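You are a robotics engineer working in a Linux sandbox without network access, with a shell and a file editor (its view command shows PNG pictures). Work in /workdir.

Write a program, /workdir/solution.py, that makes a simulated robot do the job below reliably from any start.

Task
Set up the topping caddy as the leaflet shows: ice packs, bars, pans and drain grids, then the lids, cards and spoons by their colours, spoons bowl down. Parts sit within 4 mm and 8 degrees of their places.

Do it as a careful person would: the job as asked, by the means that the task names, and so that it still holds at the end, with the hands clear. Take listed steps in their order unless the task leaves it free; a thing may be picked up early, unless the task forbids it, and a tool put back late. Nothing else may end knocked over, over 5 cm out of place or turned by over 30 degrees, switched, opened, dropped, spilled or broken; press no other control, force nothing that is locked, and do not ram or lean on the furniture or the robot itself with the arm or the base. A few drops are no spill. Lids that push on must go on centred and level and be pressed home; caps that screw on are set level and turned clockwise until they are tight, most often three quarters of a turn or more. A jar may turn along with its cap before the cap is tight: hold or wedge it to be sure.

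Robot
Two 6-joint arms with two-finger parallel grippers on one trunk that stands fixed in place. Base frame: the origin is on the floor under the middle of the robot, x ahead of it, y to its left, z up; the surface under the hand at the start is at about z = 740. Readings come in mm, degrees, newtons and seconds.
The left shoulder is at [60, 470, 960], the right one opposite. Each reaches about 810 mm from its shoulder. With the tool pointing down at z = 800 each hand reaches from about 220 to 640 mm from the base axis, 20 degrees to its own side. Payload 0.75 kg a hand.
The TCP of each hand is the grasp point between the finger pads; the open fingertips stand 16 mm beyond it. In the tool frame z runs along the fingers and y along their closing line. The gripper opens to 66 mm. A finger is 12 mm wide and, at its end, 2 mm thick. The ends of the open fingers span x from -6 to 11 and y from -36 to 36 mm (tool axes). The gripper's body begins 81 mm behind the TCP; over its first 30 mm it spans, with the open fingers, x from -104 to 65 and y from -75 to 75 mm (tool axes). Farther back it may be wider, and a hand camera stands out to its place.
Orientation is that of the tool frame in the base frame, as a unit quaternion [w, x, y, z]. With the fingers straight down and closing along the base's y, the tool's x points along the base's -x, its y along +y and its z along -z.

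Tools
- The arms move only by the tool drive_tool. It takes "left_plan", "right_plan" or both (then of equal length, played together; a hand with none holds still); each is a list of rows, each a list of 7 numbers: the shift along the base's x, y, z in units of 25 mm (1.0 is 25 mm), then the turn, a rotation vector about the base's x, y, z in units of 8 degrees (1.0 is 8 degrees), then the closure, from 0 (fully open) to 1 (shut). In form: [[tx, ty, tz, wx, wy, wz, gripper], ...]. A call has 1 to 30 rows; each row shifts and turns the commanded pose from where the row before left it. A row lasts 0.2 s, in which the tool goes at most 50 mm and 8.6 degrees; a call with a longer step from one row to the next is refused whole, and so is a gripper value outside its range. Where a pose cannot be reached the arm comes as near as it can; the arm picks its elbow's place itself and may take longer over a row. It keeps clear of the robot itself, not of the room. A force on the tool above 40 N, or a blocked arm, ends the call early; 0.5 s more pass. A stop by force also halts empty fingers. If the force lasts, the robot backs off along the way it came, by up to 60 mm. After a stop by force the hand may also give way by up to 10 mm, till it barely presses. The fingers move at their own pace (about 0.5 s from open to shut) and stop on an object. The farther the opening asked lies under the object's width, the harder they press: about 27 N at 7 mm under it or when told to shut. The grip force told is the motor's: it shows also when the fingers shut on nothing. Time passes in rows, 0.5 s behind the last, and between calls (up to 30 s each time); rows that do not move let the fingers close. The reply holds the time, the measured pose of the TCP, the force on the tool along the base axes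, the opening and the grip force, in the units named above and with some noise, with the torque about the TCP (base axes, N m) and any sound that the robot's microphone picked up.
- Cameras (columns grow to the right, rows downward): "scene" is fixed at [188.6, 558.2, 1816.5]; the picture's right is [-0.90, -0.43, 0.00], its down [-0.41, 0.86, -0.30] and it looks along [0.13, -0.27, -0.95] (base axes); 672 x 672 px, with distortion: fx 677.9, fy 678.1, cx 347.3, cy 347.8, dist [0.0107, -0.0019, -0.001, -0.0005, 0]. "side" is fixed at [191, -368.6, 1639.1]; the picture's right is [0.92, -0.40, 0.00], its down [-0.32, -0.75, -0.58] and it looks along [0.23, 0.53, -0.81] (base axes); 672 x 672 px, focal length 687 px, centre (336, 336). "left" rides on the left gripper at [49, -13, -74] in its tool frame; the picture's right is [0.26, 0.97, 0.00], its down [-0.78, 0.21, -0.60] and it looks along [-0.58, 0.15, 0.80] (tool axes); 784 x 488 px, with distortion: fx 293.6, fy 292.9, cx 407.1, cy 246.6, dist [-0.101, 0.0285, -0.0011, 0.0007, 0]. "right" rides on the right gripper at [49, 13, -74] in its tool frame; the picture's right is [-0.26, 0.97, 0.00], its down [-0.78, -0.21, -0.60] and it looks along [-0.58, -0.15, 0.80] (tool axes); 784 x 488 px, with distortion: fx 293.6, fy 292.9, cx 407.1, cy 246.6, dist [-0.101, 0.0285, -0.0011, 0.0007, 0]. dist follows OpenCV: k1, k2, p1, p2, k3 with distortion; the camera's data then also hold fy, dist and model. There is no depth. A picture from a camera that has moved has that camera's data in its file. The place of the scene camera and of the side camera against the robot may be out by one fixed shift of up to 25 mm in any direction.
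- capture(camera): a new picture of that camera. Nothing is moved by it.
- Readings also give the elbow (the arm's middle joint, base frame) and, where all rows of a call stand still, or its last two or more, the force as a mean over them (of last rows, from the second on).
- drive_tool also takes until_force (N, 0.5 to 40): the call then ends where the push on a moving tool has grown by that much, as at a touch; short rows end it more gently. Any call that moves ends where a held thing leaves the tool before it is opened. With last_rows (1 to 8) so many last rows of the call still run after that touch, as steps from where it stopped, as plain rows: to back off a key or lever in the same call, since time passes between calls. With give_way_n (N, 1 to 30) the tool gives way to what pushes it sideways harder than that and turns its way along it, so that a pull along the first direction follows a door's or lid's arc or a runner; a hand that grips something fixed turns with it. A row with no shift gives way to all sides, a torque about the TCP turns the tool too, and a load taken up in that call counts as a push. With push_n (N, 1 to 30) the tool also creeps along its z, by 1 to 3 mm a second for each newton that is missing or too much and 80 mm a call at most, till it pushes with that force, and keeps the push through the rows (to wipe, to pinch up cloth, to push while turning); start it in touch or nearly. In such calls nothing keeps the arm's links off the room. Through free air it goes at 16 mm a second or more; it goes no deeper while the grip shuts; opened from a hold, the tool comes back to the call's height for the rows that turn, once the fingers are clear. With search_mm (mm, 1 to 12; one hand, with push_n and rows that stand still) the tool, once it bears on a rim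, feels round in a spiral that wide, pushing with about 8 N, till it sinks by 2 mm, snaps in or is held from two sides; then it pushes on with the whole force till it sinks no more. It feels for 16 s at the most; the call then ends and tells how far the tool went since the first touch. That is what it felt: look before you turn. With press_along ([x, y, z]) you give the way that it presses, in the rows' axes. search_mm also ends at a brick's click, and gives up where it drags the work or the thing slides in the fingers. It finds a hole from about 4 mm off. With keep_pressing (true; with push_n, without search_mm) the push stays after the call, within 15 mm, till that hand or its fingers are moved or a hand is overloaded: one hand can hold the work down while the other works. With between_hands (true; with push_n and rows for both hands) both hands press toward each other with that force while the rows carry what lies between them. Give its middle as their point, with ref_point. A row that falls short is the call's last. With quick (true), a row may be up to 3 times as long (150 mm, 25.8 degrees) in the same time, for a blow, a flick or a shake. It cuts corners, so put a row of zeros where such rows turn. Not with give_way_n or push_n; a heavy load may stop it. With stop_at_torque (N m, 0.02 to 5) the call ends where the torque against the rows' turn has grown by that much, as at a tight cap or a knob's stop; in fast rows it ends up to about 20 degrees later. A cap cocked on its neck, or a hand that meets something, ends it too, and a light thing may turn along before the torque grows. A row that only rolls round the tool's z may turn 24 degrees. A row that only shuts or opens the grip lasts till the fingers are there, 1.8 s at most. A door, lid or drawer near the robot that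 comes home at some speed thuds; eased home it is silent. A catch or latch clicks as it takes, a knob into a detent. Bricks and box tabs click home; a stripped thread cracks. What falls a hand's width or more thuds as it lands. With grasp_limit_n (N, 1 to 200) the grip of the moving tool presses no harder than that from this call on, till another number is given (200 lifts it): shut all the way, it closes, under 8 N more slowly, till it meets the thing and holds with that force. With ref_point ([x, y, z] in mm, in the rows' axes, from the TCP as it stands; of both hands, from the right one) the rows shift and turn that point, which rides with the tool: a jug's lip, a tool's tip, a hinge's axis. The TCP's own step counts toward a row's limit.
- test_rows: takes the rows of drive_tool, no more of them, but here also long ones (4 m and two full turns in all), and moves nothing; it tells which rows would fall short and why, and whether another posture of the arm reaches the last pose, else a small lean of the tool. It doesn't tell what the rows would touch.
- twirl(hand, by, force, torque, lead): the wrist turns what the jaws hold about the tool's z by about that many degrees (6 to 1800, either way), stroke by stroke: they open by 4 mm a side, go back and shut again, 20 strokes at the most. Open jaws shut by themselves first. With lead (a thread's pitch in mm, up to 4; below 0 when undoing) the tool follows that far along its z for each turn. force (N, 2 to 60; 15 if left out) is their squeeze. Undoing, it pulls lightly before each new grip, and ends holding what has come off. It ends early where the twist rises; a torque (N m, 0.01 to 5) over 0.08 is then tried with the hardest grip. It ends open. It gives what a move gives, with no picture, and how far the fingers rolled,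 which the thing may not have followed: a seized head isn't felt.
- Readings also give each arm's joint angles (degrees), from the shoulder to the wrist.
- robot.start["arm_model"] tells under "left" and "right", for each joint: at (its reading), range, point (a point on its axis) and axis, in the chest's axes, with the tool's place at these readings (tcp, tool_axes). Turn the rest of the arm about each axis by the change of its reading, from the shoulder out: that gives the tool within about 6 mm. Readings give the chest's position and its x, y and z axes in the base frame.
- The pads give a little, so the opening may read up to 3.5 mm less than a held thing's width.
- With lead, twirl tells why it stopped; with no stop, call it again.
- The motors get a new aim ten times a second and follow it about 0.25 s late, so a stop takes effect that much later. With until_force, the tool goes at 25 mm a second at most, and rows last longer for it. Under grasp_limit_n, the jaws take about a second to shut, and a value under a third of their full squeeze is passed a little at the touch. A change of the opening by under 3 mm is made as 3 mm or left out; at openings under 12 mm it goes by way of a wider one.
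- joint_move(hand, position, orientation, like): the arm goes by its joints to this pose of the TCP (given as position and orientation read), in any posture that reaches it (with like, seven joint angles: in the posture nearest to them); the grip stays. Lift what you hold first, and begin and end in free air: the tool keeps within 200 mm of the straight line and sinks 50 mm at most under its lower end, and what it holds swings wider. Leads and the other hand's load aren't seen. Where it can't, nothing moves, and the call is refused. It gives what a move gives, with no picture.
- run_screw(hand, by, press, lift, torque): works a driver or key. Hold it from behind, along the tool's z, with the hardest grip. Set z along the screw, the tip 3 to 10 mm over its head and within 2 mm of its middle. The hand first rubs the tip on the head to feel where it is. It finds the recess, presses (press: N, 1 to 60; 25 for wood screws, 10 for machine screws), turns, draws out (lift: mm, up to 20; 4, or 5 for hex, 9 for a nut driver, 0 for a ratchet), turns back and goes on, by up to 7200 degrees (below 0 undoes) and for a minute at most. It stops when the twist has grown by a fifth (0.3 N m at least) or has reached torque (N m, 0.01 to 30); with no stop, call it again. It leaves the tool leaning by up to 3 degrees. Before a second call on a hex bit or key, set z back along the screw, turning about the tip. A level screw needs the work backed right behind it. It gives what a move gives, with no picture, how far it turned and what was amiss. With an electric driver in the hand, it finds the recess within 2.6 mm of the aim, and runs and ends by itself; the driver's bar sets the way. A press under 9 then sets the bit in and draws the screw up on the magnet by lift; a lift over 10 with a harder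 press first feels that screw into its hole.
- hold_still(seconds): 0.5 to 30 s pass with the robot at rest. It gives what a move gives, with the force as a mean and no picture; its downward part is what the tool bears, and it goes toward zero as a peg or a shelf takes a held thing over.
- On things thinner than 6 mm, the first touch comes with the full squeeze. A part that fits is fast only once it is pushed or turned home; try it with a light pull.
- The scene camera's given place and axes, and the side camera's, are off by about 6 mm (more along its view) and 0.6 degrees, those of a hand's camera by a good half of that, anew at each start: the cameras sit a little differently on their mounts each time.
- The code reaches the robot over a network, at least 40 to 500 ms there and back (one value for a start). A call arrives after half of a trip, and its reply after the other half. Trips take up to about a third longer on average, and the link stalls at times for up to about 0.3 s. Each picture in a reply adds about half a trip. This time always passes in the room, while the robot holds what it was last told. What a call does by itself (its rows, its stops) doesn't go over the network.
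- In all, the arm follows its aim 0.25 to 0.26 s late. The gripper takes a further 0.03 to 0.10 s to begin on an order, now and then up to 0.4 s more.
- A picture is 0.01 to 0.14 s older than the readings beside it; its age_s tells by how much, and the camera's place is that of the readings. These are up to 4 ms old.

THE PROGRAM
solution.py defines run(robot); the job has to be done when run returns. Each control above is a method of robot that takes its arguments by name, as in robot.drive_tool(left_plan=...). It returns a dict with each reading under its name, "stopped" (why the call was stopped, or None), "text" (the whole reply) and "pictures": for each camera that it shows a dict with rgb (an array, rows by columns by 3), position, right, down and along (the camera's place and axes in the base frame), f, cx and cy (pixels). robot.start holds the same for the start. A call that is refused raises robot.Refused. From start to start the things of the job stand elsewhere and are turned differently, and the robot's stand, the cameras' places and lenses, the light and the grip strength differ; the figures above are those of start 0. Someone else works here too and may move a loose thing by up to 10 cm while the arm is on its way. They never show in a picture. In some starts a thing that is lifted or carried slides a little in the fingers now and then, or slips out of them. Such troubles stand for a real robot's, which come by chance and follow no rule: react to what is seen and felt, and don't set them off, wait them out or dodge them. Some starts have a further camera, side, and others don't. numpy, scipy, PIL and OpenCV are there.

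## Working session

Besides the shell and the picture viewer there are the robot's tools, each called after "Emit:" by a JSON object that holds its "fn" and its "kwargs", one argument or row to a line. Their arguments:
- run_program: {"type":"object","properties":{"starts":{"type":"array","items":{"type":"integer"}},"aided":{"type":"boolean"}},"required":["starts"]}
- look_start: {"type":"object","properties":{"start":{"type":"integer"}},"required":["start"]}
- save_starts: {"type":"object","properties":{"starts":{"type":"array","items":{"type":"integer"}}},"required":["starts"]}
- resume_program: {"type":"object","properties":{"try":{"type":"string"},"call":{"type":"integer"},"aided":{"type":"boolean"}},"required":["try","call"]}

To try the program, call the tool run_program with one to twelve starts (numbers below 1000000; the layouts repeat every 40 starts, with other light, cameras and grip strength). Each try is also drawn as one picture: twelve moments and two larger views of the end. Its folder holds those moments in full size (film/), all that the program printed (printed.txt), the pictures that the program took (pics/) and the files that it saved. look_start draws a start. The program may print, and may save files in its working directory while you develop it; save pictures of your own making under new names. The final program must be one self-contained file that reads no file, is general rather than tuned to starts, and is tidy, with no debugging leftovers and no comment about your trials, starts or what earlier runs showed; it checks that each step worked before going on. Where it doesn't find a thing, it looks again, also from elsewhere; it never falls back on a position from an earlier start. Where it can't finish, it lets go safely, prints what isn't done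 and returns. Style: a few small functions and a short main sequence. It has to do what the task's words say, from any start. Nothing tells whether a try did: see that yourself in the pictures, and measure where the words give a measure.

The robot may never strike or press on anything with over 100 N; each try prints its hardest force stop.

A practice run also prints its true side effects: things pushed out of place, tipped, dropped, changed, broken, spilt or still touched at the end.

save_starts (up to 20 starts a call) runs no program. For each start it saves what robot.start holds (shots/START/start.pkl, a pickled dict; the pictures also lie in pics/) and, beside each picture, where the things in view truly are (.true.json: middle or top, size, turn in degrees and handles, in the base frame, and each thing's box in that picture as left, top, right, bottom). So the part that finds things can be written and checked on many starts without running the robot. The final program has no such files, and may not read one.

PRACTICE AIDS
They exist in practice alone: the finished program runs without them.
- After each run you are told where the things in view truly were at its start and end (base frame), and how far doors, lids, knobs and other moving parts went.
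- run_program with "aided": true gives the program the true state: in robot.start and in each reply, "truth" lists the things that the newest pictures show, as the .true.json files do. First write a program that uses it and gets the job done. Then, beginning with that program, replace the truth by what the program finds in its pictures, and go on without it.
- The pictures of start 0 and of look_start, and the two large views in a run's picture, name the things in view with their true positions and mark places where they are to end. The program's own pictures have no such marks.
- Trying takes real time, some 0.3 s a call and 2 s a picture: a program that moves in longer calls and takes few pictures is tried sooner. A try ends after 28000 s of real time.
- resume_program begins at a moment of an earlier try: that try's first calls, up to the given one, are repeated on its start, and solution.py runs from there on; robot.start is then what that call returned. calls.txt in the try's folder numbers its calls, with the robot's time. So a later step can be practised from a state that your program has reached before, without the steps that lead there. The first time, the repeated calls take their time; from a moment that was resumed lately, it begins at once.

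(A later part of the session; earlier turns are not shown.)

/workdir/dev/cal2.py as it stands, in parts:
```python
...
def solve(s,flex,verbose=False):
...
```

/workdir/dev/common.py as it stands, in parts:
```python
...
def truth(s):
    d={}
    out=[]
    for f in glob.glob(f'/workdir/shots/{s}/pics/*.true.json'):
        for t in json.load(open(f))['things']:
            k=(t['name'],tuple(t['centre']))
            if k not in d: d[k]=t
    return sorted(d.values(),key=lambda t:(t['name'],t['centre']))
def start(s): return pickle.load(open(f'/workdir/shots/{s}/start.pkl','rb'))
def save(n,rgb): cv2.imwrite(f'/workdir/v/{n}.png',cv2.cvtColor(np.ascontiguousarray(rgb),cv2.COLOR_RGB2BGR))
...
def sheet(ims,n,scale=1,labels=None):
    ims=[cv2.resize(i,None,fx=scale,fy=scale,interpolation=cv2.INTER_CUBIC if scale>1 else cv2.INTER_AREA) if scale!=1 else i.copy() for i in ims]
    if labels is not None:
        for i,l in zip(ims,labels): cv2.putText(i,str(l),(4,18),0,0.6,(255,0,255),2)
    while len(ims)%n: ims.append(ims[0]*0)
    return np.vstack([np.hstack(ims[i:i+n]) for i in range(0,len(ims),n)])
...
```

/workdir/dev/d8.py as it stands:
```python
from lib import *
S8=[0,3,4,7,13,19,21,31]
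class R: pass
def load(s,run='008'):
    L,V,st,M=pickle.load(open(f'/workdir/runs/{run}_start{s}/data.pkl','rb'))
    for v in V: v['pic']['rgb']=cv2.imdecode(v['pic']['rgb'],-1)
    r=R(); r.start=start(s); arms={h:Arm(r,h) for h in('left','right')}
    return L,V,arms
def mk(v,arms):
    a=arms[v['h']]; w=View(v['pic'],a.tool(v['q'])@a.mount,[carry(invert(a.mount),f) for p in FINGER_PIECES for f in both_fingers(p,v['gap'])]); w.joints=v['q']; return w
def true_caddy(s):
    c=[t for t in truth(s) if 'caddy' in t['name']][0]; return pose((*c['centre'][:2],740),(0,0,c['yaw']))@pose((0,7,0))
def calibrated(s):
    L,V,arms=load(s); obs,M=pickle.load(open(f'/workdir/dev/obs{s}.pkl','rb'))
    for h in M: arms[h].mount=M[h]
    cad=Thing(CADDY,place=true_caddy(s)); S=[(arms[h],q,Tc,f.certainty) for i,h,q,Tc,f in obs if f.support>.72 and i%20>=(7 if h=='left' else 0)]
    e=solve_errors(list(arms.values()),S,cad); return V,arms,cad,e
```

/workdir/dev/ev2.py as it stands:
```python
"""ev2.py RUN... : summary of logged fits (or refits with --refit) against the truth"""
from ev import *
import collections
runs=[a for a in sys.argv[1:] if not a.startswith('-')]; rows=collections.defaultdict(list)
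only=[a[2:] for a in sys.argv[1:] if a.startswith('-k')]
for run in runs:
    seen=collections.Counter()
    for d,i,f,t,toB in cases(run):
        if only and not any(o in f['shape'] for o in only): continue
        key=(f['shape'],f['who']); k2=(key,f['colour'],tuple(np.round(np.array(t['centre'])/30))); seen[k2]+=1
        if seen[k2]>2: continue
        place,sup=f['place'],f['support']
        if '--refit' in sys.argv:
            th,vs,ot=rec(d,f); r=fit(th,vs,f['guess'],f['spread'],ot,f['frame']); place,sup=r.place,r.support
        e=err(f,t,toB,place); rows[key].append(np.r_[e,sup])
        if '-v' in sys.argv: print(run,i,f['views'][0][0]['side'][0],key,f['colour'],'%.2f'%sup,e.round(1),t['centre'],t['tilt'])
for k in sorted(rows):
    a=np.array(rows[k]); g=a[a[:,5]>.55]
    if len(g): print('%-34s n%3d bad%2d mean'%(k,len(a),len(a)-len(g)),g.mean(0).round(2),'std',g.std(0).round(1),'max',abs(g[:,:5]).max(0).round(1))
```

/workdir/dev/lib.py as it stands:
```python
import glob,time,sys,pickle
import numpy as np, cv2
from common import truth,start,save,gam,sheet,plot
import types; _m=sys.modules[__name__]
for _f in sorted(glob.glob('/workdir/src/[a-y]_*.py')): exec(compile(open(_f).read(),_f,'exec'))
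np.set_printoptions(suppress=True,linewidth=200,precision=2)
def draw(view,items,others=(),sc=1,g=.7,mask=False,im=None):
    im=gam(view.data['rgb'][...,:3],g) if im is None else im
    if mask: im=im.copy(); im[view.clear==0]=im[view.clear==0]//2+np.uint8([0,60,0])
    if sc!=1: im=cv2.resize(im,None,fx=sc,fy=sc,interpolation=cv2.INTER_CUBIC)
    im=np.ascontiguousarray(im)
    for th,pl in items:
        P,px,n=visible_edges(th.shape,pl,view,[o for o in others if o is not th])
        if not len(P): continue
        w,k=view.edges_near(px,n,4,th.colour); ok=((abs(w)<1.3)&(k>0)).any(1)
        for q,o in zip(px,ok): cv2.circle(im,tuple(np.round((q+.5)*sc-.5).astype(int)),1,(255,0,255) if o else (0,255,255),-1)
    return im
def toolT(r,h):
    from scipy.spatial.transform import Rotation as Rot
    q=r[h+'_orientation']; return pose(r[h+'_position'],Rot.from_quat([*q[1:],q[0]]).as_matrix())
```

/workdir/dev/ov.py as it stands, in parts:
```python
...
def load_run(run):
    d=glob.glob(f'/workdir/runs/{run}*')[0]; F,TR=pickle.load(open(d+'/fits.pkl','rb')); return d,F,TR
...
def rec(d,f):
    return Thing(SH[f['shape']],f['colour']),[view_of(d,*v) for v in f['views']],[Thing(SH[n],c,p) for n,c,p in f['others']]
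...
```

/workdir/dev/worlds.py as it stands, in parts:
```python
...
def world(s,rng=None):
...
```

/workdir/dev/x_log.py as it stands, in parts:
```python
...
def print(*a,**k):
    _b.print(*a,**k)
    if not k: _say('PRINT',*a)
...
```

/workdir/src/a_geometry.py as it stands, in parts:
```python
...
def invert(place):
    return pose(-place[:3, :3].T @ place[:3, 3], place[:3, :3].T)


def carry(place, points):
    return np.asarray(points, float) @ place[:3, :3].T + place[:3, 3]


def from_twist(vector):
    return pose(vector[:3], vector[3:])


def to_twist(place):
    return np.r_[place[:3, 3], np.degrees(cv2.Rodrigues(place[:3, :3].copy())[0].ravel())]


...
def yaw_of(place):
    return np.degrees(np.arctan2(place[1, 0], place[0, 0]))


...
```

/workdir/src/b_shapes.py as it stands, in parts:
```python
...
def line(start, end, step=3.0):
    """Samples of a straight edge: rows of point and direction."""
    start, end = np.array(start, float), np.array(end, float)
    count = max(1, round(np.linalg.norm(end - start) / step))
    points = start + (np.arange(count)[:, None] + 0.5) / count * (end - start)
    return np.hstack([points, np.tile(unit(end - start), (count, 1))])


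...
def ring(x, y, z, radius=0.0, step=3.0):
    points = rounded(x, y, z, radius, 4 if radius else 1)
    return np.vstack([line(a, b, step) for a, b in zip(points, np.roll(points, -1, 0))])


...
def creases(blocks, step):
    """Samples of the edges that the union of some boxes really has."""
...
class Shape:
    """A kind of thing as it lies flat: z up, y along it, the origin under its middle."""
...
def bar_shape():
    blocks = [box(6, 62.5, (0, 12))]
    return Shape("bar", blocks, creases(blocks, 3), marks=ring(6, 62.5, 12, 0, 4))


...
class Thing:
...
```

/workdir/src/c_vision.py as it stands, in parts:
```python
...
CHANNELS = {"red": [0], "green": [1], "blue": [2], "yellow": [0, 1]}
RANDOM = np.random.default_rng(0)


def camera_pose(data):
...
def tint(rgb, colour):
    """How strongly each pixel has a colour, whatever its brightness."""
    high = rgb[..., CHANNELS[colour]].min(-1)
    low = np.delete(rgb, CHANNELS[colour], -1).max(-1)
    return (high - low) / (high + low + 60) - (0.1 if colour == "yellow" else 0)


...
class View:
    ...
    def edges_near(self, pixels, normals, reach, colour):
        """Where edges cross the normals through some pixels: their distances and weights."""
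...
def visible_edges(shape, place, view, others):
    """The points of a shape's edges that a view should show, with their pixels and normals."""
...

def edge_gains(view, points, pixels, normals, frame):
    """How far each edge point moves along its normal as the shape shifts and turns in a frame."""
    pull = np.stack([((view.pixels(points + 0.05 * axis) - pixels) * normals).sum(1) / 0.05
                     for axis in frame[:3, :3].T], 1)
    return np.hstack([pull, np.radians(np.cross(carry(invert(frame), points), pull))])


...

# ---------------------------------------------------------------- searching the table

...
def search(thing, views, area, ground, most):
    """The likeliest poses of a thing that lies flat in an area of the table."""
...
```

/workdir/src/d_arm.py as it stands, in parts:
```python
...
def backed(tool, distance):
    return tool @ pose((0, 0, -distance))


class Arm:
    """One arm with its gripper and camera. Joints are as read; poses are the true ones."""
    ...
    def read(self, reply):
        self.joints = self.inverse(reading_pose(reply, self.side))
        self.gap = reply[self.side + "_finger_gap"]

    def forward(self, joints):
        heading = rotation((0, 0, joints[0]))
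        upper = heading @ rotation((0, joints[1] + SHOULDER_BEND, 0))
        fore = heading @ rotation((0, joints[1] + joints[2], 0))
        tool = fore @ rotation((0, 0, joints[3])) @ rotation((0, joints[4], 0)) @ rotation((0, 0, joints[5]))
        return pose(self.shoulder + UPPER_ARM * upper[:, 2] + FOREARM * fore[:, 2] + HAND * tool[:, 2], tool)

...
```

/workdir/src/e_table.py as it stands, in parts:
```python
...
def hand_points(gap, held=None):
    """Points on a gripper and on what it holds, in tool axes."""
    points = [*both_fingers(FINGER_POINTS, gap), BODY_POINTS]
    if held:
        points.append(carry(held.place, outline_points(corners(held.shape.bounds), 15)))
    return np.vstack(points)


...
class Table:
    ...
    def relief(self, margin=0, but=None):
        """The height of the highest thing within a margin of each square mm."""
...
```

View /workdir/v/a.png

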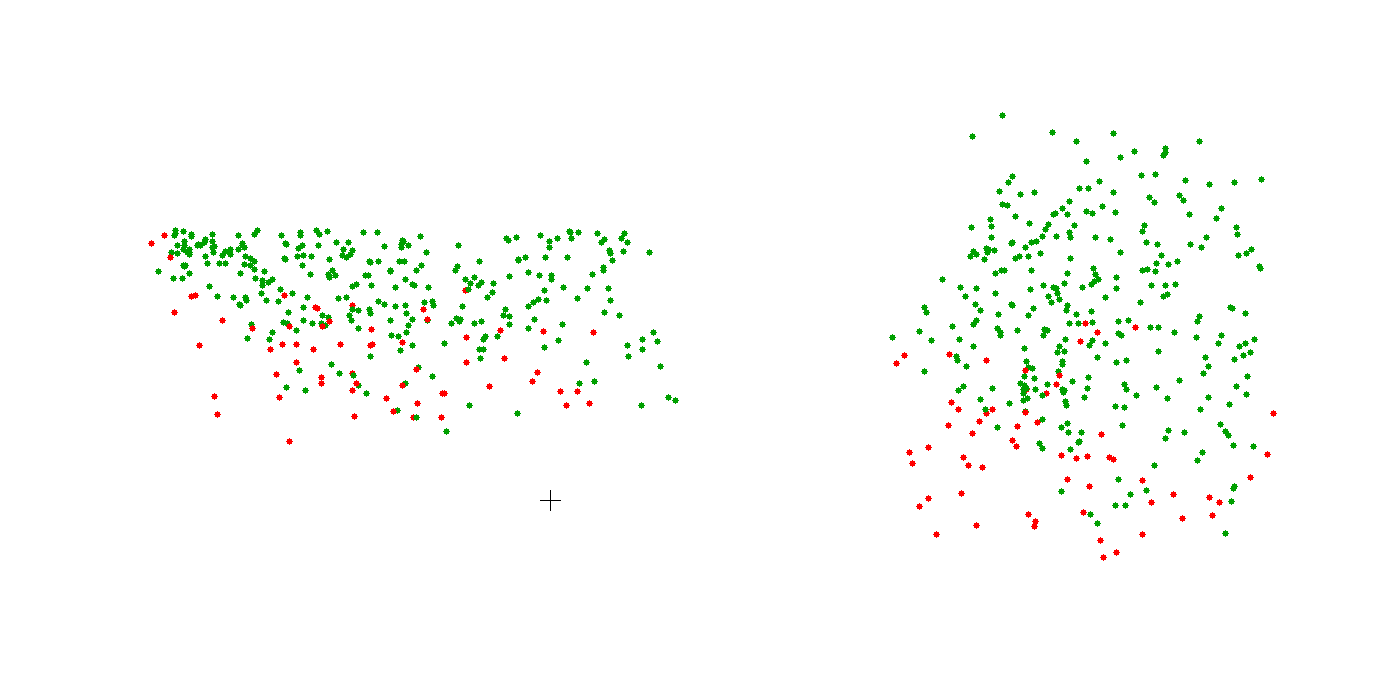

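```bash
cd /workdir/dev; cat > t4.py <<'EOF'
from lib import *
import collections,re,itertools
class R: pass
r=R(); r.start=start(0); a=Arm(r,'left')
L=pickle.load(open('../runs/013_start0/probe.pkl','rb'))
T=np.array([a.forward(q) for q,t in L]); bad=np.array([bool(re.search(r'short: row [^(]*\b21\b',t)) for q,t in L]); good=np.array(['short' not in t for q,t in L])
print(bad.sum(),good.sum())
res=[]
for X0,Z0 in itertools.product(range(100,260,10),range(720,920,10)):
  for name,P in (('axis',[(0,0,-d) for d in(200,160,120)]),('w',[(0,0,-200)]),('axis+cam',[(0,0,-200),(0,0,-140),(30,0,-90),(-60,0,-110)])):
    p=np.array([carry(t,P) for t in T]); d=np.hypot(np.maximum(p[...,0]-X0,0),np.maximum(p[...,2]-Z0,0)).min(1)
    Rr=np.sort(d[bad])[-1]; res.append(((d[good]<=Rr).sum(),name,X0,Z0,round(Rr)))
print(sorted(res)[:12])
for t,b,g in sorted(zip(T,bad,good),key=lambda e:-backed(e[0],200)[2,3]):
    w=backed(t,200)[:3,3]
    if b: print(w.round(),t[:3,3].round(),t[:3,0].round(1))
EOF
python t4.py | head -70 | cut -c1-700
```

```text
61 288
[(np.int64(18), 'axis+cam', 150, 780, 104), (np.int64(19), 'axis+cam', 130, 770, 124), (np.int64(19), 'axis+cam', 140, 770, 117), (np.int64(19), 'axis+cam', 140, 780, 111), (np.int64(19), 'axis+cam', 150, 790, 99), (np.int64(19), 'axis+cam', 160, 790, 92), (np.int64(20), 'axis+cam', 120, 760, 137), (np.int64(20), 'axis+cam', 130, 760, 130), (np.int64(21), 'axis+cam', 100, 730, 171), (np.int64(21), 'axis+cam', 100, 740, 163), (np.int64(21), 'axis+cam', 100, 750, 159), (np.int64(21), 'axis+cam', 110, 740, 157)]
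[173. 227. 977.] [309. 260. 834.] [ 0.7 -0.1  0.7]
[205. 265. 973.] [274. 378. 823.] [0.8 0.3 0.6]
[156. 253. 968.] [260. 336. 818.] [ 0.9 -0.2  0.5]
[151. 237. 958.] [266. 213. 797.] [0.8 0.3 0.5]
[106. 105. 946.] [271.  -4. 912.] [-0.1 -0.4  0.9]
[ 96. -40. 944.] [265.  25. 858.] [ 0.5 -0.8  0.4]
[115. 148. 940.] [257. 171. 801.] [0.7 0.1 0.7]
[ 95. -16. 937.] [291. -26. 898.] [0.2 0.1 1. ]
[109. 198. 929.] [263. 228. 806.] [0.3 0.7 0.6]
[122. 229. 925.] [267. 144. 816.] [ 0.3  0.9 -0.3]
[117. 229. 915.] [261. 243. 777.] [-0.5  0.7 -0.5]
[210.  85. 911.] [260. 234. 786.] [-0.2  0.7  0.7]
[170. 178. 906.] [270.  82. 762.] [ 0.1 -0.8  0.6]
[106. 108. 897.] [291.  94. 822.] [ 0.3 -0.5  0.8]
[ 82. 136. 891.] [277. 137. 847.] [ 0.2 -0.5  0.8]
[102. 163. 891.] [286. 127. 822.] [0.2 1.  0. ]
[116. 193. 888.] [260.  97. 787.] [0.6 0.8 0.1]
[256. 398. 887.] [277. 556. 766.] [0.7 0.4 0.6]
[131. 133. 886.] [283. 245. 820.] [-0.6  0.6 -0.5]
[ 88. 156. 879.] [260. 244. 826.] [ 0.5 -0.9  0.1]
[155. 180. 877.] [338. 147. 804.] [ 0.3 -0.2  0.9]
[141.  46. 874.] [329.  29. 808.] [0.3 0.7 0.7]
[180. 122. 874.] [295. 280. 829.] [ 0.6 -0.2  0.8]
[167. -43. 867.] [273. 108. 789.] [-0.8  0.6  0.2]
[126. 274. 866.] [303. 259. 775.] [0.2 0.9 0.3]
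[ 84. 195. 860.] [265. 276. 883.] [-0.4  0.9  0.2]
[158. 148. 853.] [356. 134. 836.] [-0.   0.7 -0.7]
[127.  13. 853.] [314.  75. 888.] [ 0.3 -0.9 -0.2]
[109. -11. 847.] [298.  44. 882.] [ 0.2 -0.9  0.3]
[264. 386. 846.] [328. 574. 826.] [ 0.9 -0.3  0.4]
[156. 209. 845.] [313.  95. 796.] [ 0.1 -0.3  1. ]
[137. 253. 843.] [337. 258. 849.] [-0.   0.9  0.5]
[ 96. 132. 843.] [279.  74. 785.] [ 0.2 -0.3  0.9]
[156. 267. 842.] [352. 234. 858.] [0.1 0.7 0.7]
[195. 197. 842.] [393. 218. 844.] [-0.1  0.8  0.6]
[174. 261. 840.] [337. 376. 842.] [ 0.3 -0.4  0.9]
[109. -28. 836.] [308. -32. 857.] [-0.1 -0.7  0.7]
[169.   6. 835.] [338.  90. 768.] [ 0.5 -0.6  0.6]
[162.  84. 833.] [347. 154. 803.] [ 0.4 -0.9  0.2]
[ 59. 261. 821.] [255. 293. 838.] [ 0.  -0.5  0.8]
[171. 297. 819.] [316. 434. 836.] [ 0.7 -0.7 -0.3]
[102. 271. 814.] [290. 216. 771.] [0.2 0.1 1. ]
[138.  84. 807.] [322. 158. 829.] [ 0.1 -0.4  0.9]
[179. 328. 805.] [306. 477. 765.] [0.1 0.2 1. ]
[205. 354. 802.] [285. 535. 772.] [-0.9  0.4  0.1]
[113.  60. 802.] [267. 183. 765.] [ 0.6 -0.7  0.4]
[104. 336. 798.] [298. 383. 782.] [-0.  -0.3 -1. ]
[188. 375. 797.] [325. 519. 821.] [ 0.5 -0.6  0.7]
[119.  17. 793.] [311. -30. 764.] [0.2 0.3 0.9]
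[178. 220. 788.] [267. 396. 821.] [-0.6  0.1  0.8]
[190. 126. 785.] [383. 180. 782.] [-0.3  1.  -0.1]
[204. 359. 784.] [259. 167. 771.] [-0.9 -0.2 -0.3]
[154. 350. 782.] [343. 284. 781.] [ 0.2  0.7 -0.7]
[155. 178. 778.] [316.  60. 769.] [0.3 0.4 0.9]
[169.  50. 774.] [357. 113. 805.] [-0.1  0.7 -0.8]
[127. 197. 774.] [324. 228. 761.] [-0.   0.5  0.8]
[ 83. 108. 766.] [261. 191. 802.] [-0.5  0.8  0.3]
[ 85. 332. 765.] [282. 367. 764.] [-0.1  0.5  0.9]
[191. 232. 760.] [359. 337. 788.] [-0.5  0.6  0.6]
[150. 279. 747.] [263. 443. 762.] [-0.5  0.2  0.9]
[192. 235. 743.] [357. 344. 773.] [ 0.2 -0.5  0.8]
```

```bash
cd /workdir/dev; cat > t4.py <<'EOF'
from lib import *
import collections,re,itertools
class R: pass
r=R(); r.start=start(0); a=Arm(r,'left')
L=pickle.load(open('../runs/013_start0/probe.pkl','rb'))
T=np.array([a.forward(q) for q,t in L]); bad=np.array([bool(re.search(r'short: row [^(]*\b21\b',t)) for q,t in L]); good=np.array(['short' not in t for q,t in L])
res=[]
for wr in(0,20,40):
  W=np.array([(x,y,-200) for x,y in((wr,0),(-wr,0),(0,wr),(0,-wr))]); P=np.vstack([hand_points(66),W]); p=np.array([carry(t,P) for t in T])
  for X0,Z0 in itertools.product(range(150,300,5),range(720,920,5)):
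    hit=((p[...,0]<X0)&(p[...,2]<Z0)).any(1); res.append((int(4*(bad&~hit).sum()+(good&hit).sum()),int((bad&~hit).sum()),int((good&hit).sum()),wr,X0,Z0))
print(sorted(res)[:12]); print([r for r in sorted(res) if r[1]==0][:5])
EOF
python t4.py
```

```text
[(15, 1, 11, 40, 180, 840), (16, 2, 8, 40, 180, 830), (17, 1, 13, 40, 190, 830), (17, 2, 9, 40, 185, 830), (18, 1, 14, 40, 180, 845), (18, 1, 14, 40, 185, 840), (18, 1, 14, 40, 195, 820), (18, 2, 10, 40, 180, 835), (19, 0, 19, 40, 195, 830), (19, 2, 11, 40, 185, 835), (20, 0, 20, 40, 195, 835), (20, 1, 16, 20, 190, 840)]
[(19, 0, 19, 40, 195, 830), (20, 0, 20, 40, 195, 835), (21, 0, 21, 20, 195, 840), (24, 0, 24, 40, 195, 840), (26, 0, 26, 20, 195, 845)]
```

```bash
cd /workdir; cp -r src /workdir/dev/src_010; python - <<'EOF'
import re
p='src/c_vision.py'; s=open(p).read()
old=s[s.index('def edge_gains('):s.index('# ---------------------------------------------------------------- searching the table')]
new='''def edge_gains(view, points, pixels, normals, frame, body):
    """How far edge points move along their normals as a body shifts, turns in a frame, or swells."""
    pull = np.stack([((view.pixels(points + 0.05 * axis) - pixels) * normals).sum(1) / 0.05 for axis in np.eye(3)], 1)
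    bounds, local = body.shape.bounds, carry(invert(body.place), points)
    swell = (pull @ body.place[:3, :3]) * (2 * local - bounds.sum(0)) / (bounds[1] - bounds[0])
    pull = pull @ frame[:3, :3]
    return np.c_[pull, np.radians(np.cross(carry(invert(frame), points), pull)), swell.sum(1)]


@dataclass
class Fit:
    place: np.ndarray
    support: float = 0.0            # the share of the expected edges that the pictures show
    count: int = 0                  # how many edge points were expected
    certainty: np.ndarray = None    # the pose's information matrix, from the pictures alone


def snap(twists, gains, where, weight, spread, blurs):
    """Draws each of many pose guesses onto the edges near it; gives the best and its certainty."""
    pairs = (gains[:, :, None] * gains[:, None]).reshape(len(gains), -1)
    for blur in blurs:
        miss = where - (twists @ gains.T)[..., None]
        near = weight / (1 + (miss / blur) ** 2) ** 2
        total = near.sum(2) + 1e-9
        trust = total / (total + 0.3) / (2 * max(blur, 1) ** 2)
        goal = (near * where).sum(2) / total
        certainty = (trust @ pairs).reshape(-1, len(spread), len(spread))
        twists = np.linalg.solve(certainty + np.diag(spread ** -2), ((trust * goal) @ gains)[..., None])[..., 0]
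    best = np.argmax(near.max(2).sum(1) - 0.01 * len(gains) * ((twists / spread) ** 2).sum(1))
    return twists[best], certainty[best]


def fit(thing, views, guess, spread, others=(), frame=None):
    """Fits a thing to views. Its guessed pose may be off by spread, along and about a frame."""
    frame = guess if frame is None else frame
    spread, twist = np.r_[spread, BLOOM], np.zeros(7)
    result = Fit(guess)
    for share, tries in ((1.0, 120), (0.35, 40), (0.05, 1), (0.0, 1)):
        seen = [(view, *visible_edges(thing.shape, result.place, view, others)) for view in views]
        seen = [entry for entry in seen if len(entry[1])]
        if sum(len(entry[1]) for entry in seen) < 12:
            return Fit(guess)
        gains = np.vstack([edge_gains(*entry, frame, Thing(thing.shape, place=result.place)) for entry in seen])
        blur = share * np.percentile(np.linalg.norm(gains * spread, axis=1), 80)
        reach = np.clip(np.ceil(2.5 * blur), 4, 45)
        where, weight = map(np.vstack, zip(*(view.edges_near(pixels, normals, reach, thing.colour)
                                             for view, _, pixels, normals in seen)))
        where += (gains[:, :6] @ twist[:6])[:, None]
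        some = slice(None, None, 1 + len(gains) // 300 if tries > 1 else 1)
        twists = twist + share * spread * RANDOM.normal(size=(tries, 7)) * (np.arange(tries) > 0)[:, None]
        blurs = np.geomspace(np.clip(blur / 2, 1.2, 6), 1, 7)
        twist, certainty = snap(twists, gains[some], where[some], weight[some], spread, blurs)
        found = ((abs(where - (gains @ twist)[:, None]) < 1.3) & (weight > 0)).any(1)
        place = frame @ from_twist(twist[:6]) @ invert(frame) @ guess
        result = Fit(place, found.mean(), len(found), certainty[:6, :6])
    return result


'''
s=s.replace(old,new)
s=s.replace('RANDOM = np.random.default_rng(0)\n','RANDOM = np.random.default_rng(0)\nBLOOM = 0.3    # by how many mm a thing may look larger or smaller than it is\n')
open(p,'w').write(s)
p='src/b_shapes.py'; s=open(p).read()
s=s.replace('''    return Shape("bar", blocks, creases(blocks, 3), marks=ring(6, 62.5, 12, 0, 4))''','''    ends = creases(blocks, 0.8)
    edges = [ends[abs(ends[:, 4]) < 0.5], *(line((x, -60, z), (x, 60, z), 4) for x in (-6, 6) for z in (0, 12))]
    return Shape("bar", blocks, np.vstack(edges), marks=ring(6, 62.5, 12, 0, 4))''')
open(p,'w').write(s)
EOF
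cd dev; python ev2.py 010_start0 010_start11 010_start23 --refit; sed -i 's/(high + low + 60)/(high + low + 20)/' ../src/c_vision.py; python ev2.py 010_start0 010_start11 010_start23 --refit -kice -klid -kcard -kspoon
```

```text
('bar', 'look_at')                 n 22 bad 0 mean [-0.32 -0.13  0.61  1.42  0.01  0.83] std [1.  2.1 2.3 2.9 0.6 0.1] max [1.8 5.8 5.6 6.9 1.3]
('bar', 'look_at_held')            n 30 bad 0 mean [-0.36  0.23 -0.33 -0.15 -0.15  0.77] std [0.9 1.1 1.9 2.4 0.7 0.1] max [2.3 3.8 4.1 4.6 1.4]
('card', 'look_at')                n 13 bad 0 mean [ 0.35  0.97  0.18  1.32 -0.05  0.9 ] std [1.8 1.3 2.4 1.1 0.6 0.1] max [4.2 3.2 5.9 4.9 1.3]
('card', 'look_at_held')           n 15 bad 1 mean [ 0.66  0.72 -0.87  0.04 -0.09  0.92] std [1.  1.2 2.2 0.5 0.5 0.1] max [2.1 4.  4.7 1.4 1. ]
('drain grid', 'look_at')          n 12 bad 0 mean [-0.08 -0.51  0.36  0.29  0.04  0.94] std [0.6 1.  0.8 0.2 0.5 0. ] max [1.2 2.7 1.5 0.7 0.9]
('drain grid', 'look_at_held')     n 18 bad 0 mean [ 1.04 -0.29  0.33  0.07 -0.07  0.9 ] std [1.3 0.8 0.8 0.4 0.5 0.1] max [3.3 2.7 1.8 0.7 1. ]
('ice pack', 'look_at')            n 21 bad 1 mean [-0.21  0.45  0.94  0.92  0.06  0.98] std [0.9 1.3 1.1 0.5 0.5 0. ] max [2.4 3.5 3.8 2.2 1. ]
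('ice pack', 'look_at_held')       n 23 bad 1 mean [-0.27 -0.05  0.62  0.2   0.    0.93] std [0.7 0.8 0.7 0.6 0.5 0.1] max [2.  2.5 2.  1.6 0.9]
('lid', 'look_at')                 n 14 bad 0 mean [ 0.22  0.48  0.06  0.45 -0.18  0.98] std [1.1 1.1 0.9 0.4 0.5 0. ] max [2.7 2.7 1.7 1.5 1. ]
('lid', 'look_at_held')            n 20 bad 0 mean [ 0.34  0.32 -0.66 -0.15 -0.2   0.99] std [0.8 1.  0.9 0.5 0.5 0. ] max [2.3 3.1 1.9 0.8 1. ]
('pan', 'look_at')                 n 18 bad 0 mean [ 0.27  0.13 -0.25 -0.8   0.04  0.77] std [0.8 1.6 4.3 3.9 0.5 0.1] max [ 2.1  4.2 16.6 16.1  0.9]
('pan', 'look_at_held')            n 26 bad 0 mean [ 0.08  0.56  0.79 -0.06  0.04  0.79] std [0.8 1.1 0.9 0.8 0.5 0.1] max [1.9 4.1 2.8 1.9 1.1]
('spoon', 'hand_over')             n  8 bad 0 mean [ 1.72 -1.1  -0.33  0.    0.    0.7 ] std [1.4 0.4 1.1 0.  0.  0. ] max [3.3 1.8 1.8 0.  0. ]
('spoon', 'look_at')               n 11 bad 1 mean [-1.47 -0.3   2.08  0.    0.    0.9 ] std [1.9 1.  1.4 0.  0.  0.1] max [5.  1.7 4.5 0.  0. ]
('spoon', 'look_at_held')          n 49 bad 0 mean [ 1.21  0.04 -1.47  0.    0.    0.86] std [2.8 1.3 3.7 0.  0.  0.1] max [ 6.6  3.8 20.7  0.   0. ]
('card', 'look_at')                n 13 bad 0 mean [ 0.36  0.99  0.21  1.34 -0.06  0.89] std [1.8 1.3 2.4 1.  0.6 0.1] max [4.2 3.2 5.9 4.6 1.3]
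('card', 'look_at_held')           n 15 bad 1 mean [ 0.67  0.73 -0.85  0.1  -0.1   0.93] std [1.  1.2 2.2 0.6 0.5 0. ] max [2.1 4.  4.7 1.7 1. ]
('ice pack', 'look_at')            n 21 bad 1 mean [-0.21  0.45  1.02  1.02  0.09  0.97] std [0.9 1.4 1.2 0.6 0.5 0. ] max [2.4 3.7 3.9 2.4 1. ]
('ice pack', 'look_at_held')       n 23 bad 1 mean [-0.27 -0.06  0.67  0.19  0.02  0.93] std [0.7 0.8 0.7 0.7 0.5 0.1] max [2.  2.5 2.  1.9 0.9]
('lid', 'look_at')                 n 14 bad 0 mean [ 0.21  0.47  0.08  0.49 -0.18  0.98] std [1.1 1.1 0.9 0.5 0.5 0. ] max [2.7 2.7 1.8 1.8 1. ]
('lid', 'look_at_held')            n 20 bad 0 mean [ 0.34  0.32 -0.65 -0.13 -0.2   0.98] std [0.8 1.  0.9 0.5 0.5 0. ] max [2.3 3.1 1.9 0.8 1. ]
('spoon', 'hand_over')             n  8 bad 0 mean [ 1.77 -1.1  -0.4   0.    0.    0.7 ] std [1.4 0.4 1.1 0.  0.  0.1] max [3.3 1.8 1.8 0.  0. ]
('spoon', 'look_at')               n 11 bad 1 mean [-1.35 -0.36  2.14  0.    0.    0.88] std [1.9 0.9 1.4 0.  0.  0.1] max [4.9 1.6 4.6 0.  0. ]
('spoon', 'look_at_held')          n 49 bad 0 mean [ 1.16  0.02 -1.7   0.    0.    0.85] std [2.8 1.3 4.1 0.  0.  0.1] max [ 6.6  3.8 21.4  0.   0. ]
```

```bash
cd /workdir/dev; cat > zo.py <<'EOF'
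"""zo.py RUN:fit ... : zoomed refits"""
from ov import *
ims=[]
for a in sys.argv[1:]:
    run,i=a.split(':'); d,F,TR=load_run(run); f=F[int(i)]; th,vs,ot=rec(d,f); r=fit(th,vs,f['guess'],f['spread'],ot,f['frame'])
    v=vs[0]; P,px,n=visible_edges(th.shape,r.place,v,ot); lo=np.maximum(px.min(0)-25,0).astype(int); hi=(px.max(0)+25).astype(int); sc=min(4,int(780/max(hi-lo)*2)/2)
    im=draw(v,[(th,r.place)],ot,sc=sc,g=1)[int(lo[1]*sc):int(hi[1]*sc),int(lo[0]*sc):int(hi[0]*sc)]
    out=np.zeros((780,780,3),np.uint8); im=im[:780,:780]; out[:im.shape[0],:im.shape[1]]=im; cv2.putText(out,a+' %.2f'%r.support,(4,770),0,.6,(255,255,0),2); ims.append(out)
    print(a,to_twist(invert(f['frame'])@r.place@invert(f['guess'])@f['frame']))
save('a',sheet(ims,2))
EOF
rm -f ../v/a.png; python zo.py 010_start0:170 010_start0:162 010_start23:155 010_start23:181
```

```text
010_start0:170 [-0.28  0.74 -0.03  0.38  3.71 -0.01]
010_start0:162 [ 0.27  2.48 -0.69  1.13 -1.31 -0.1 ]
010_start23:155 [-0.81 -0.89 -0.2  -0.41  1.24  0.67]
010_start23:181 [ 0.69 -0.31  2.21  0.21  0.72 -0.13]
```

View /workdir/v/a.png

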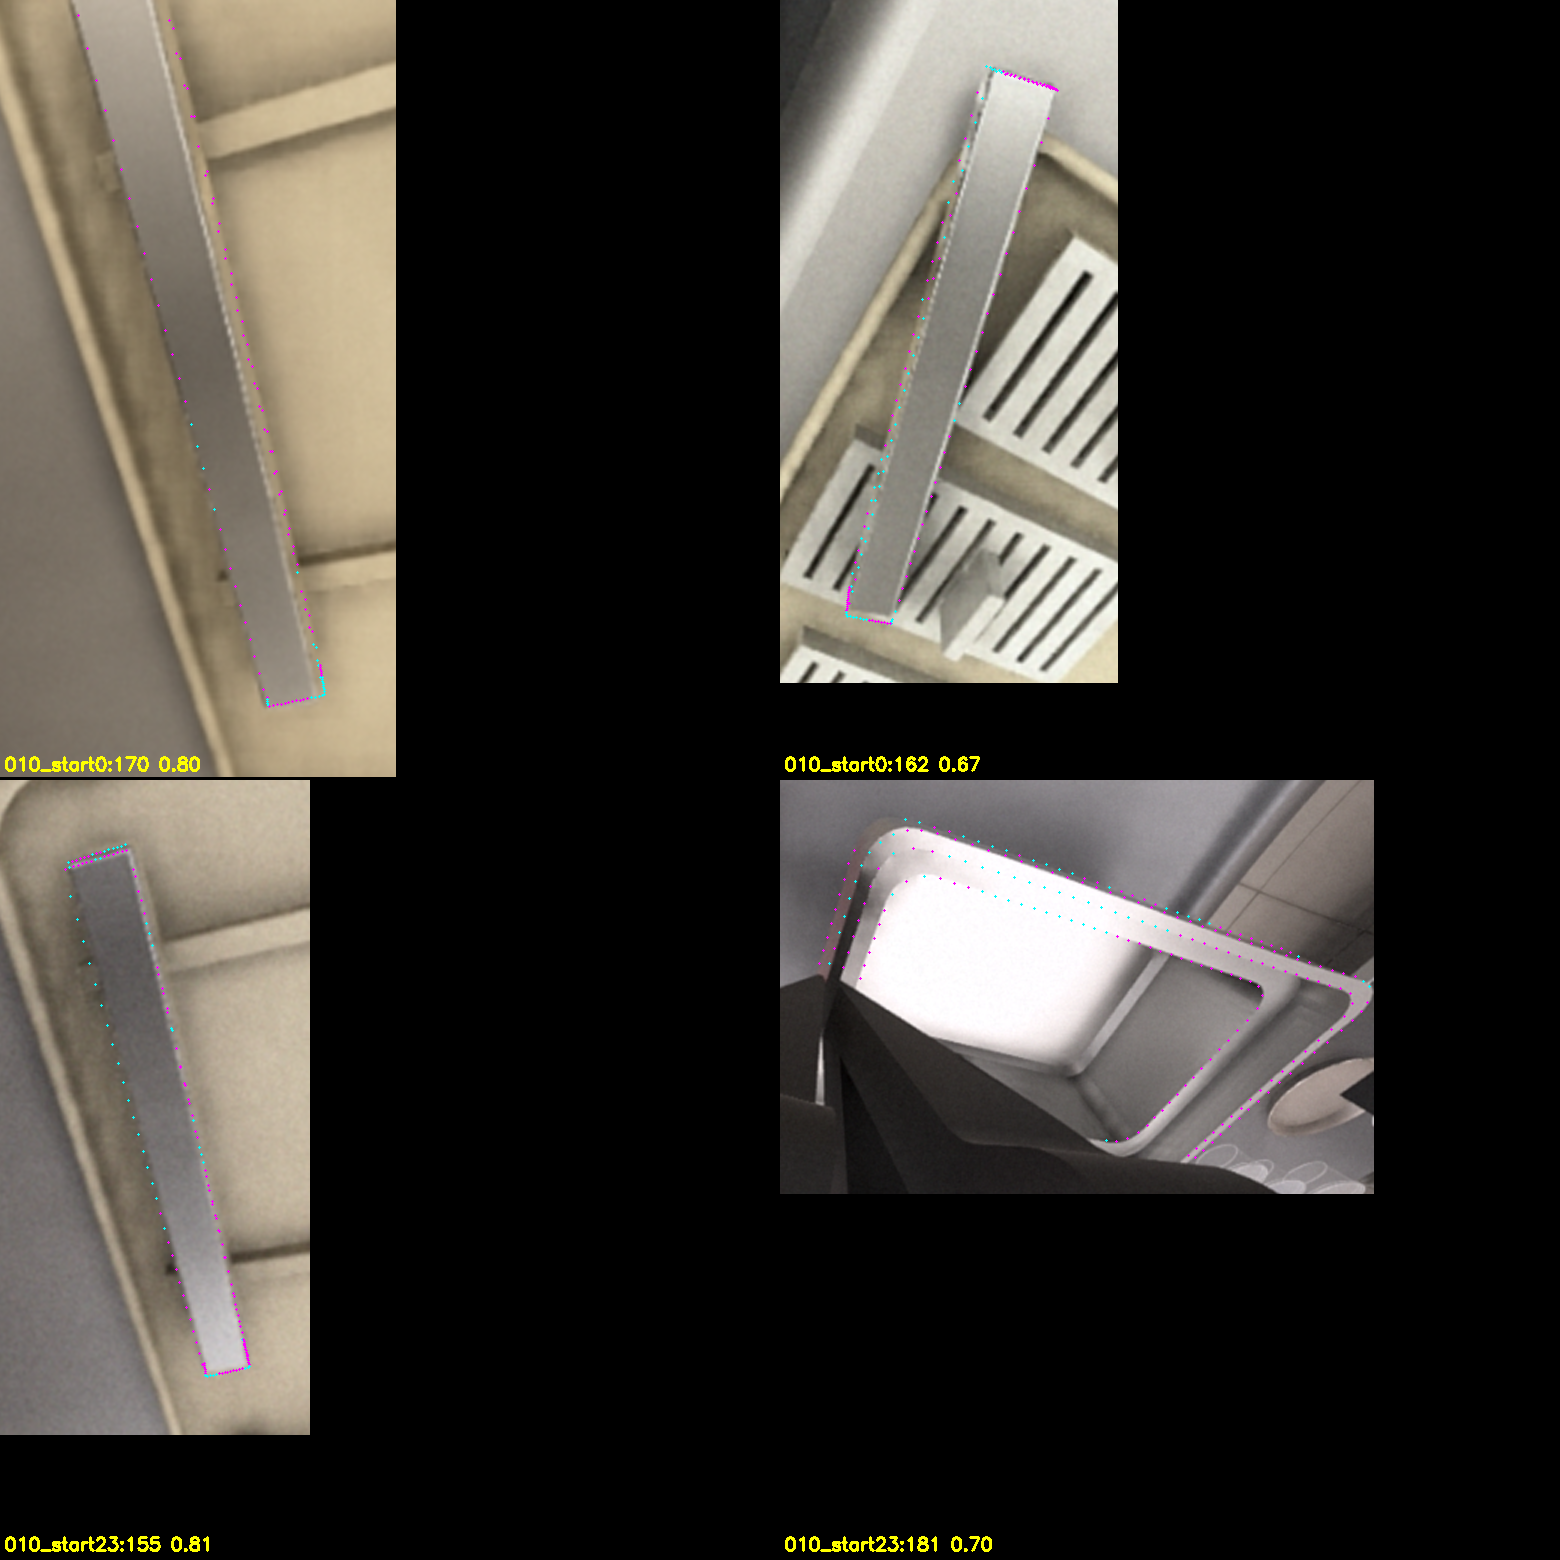

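```bash
cd /workdir/dev; cat > t4.py <<'EOF'
from worlds import *
ims=[]
for s in (4,14,21,19,20,28):
    T,arms=world(s); r=T.relief()[200:1600,200:800]; im=cv2.applyColorMap(np.clip((r-740)*4,0,255).astype(np.uint8),cv2.COLORMAP_TURBO)[...,::-1]
    im=np.ascontiguousarray(im.transpose(1,0,2)[::-1,::-1]); cv2.putText(im,str(s),(10,40),0,1.2,(255,255,255),2); ims.append(im)
    print(s,T.caddy.place[:2,3],round(yaw_of(T.caddy.place)),[(t['centre'],t['yaw'],t['tilt']) for t in truth(s) if 'bar' in t['name']])
save('a',sheet(ims,2,.6))
EOF
rm -f ../v/a.png; python t4.py
```

```text
4 [515.39 187.97] 5 [([455.0, -285.0, 746.0], -94.0, 0), ([467.0, -213.0, 756.0], -92.0, 0)]
14 [524.95  95.15] -97 [([417.0, -311.0, 756.0], -90.0, 0), ([445.0, -344.0, 746.0], 88.0, 0)]
21 [479.61  88.03] -175 [([414.0, -347.0, 746.0], -94.0, 90), ([415.0, -280.0, 756.0], -95.0, 0)]
19 [544.09 166.9 ] 99 [([415.0, -305.0, 746.0], -87.0, 0), ([467.0, -225.0, 756.0], -90.0, 0)]
20 [522.   116.12] 89 [([426.0, -269.0, 756.0], -88.0, 0), ([427.0, -305.0, 756.0], -88.0, 0)]
28 [510.    59.12] -89 [([409.0, -354.0, 756.0], -92.0, 0), ([410.0, -318.0, 756.0], -92.0, 0)]
```

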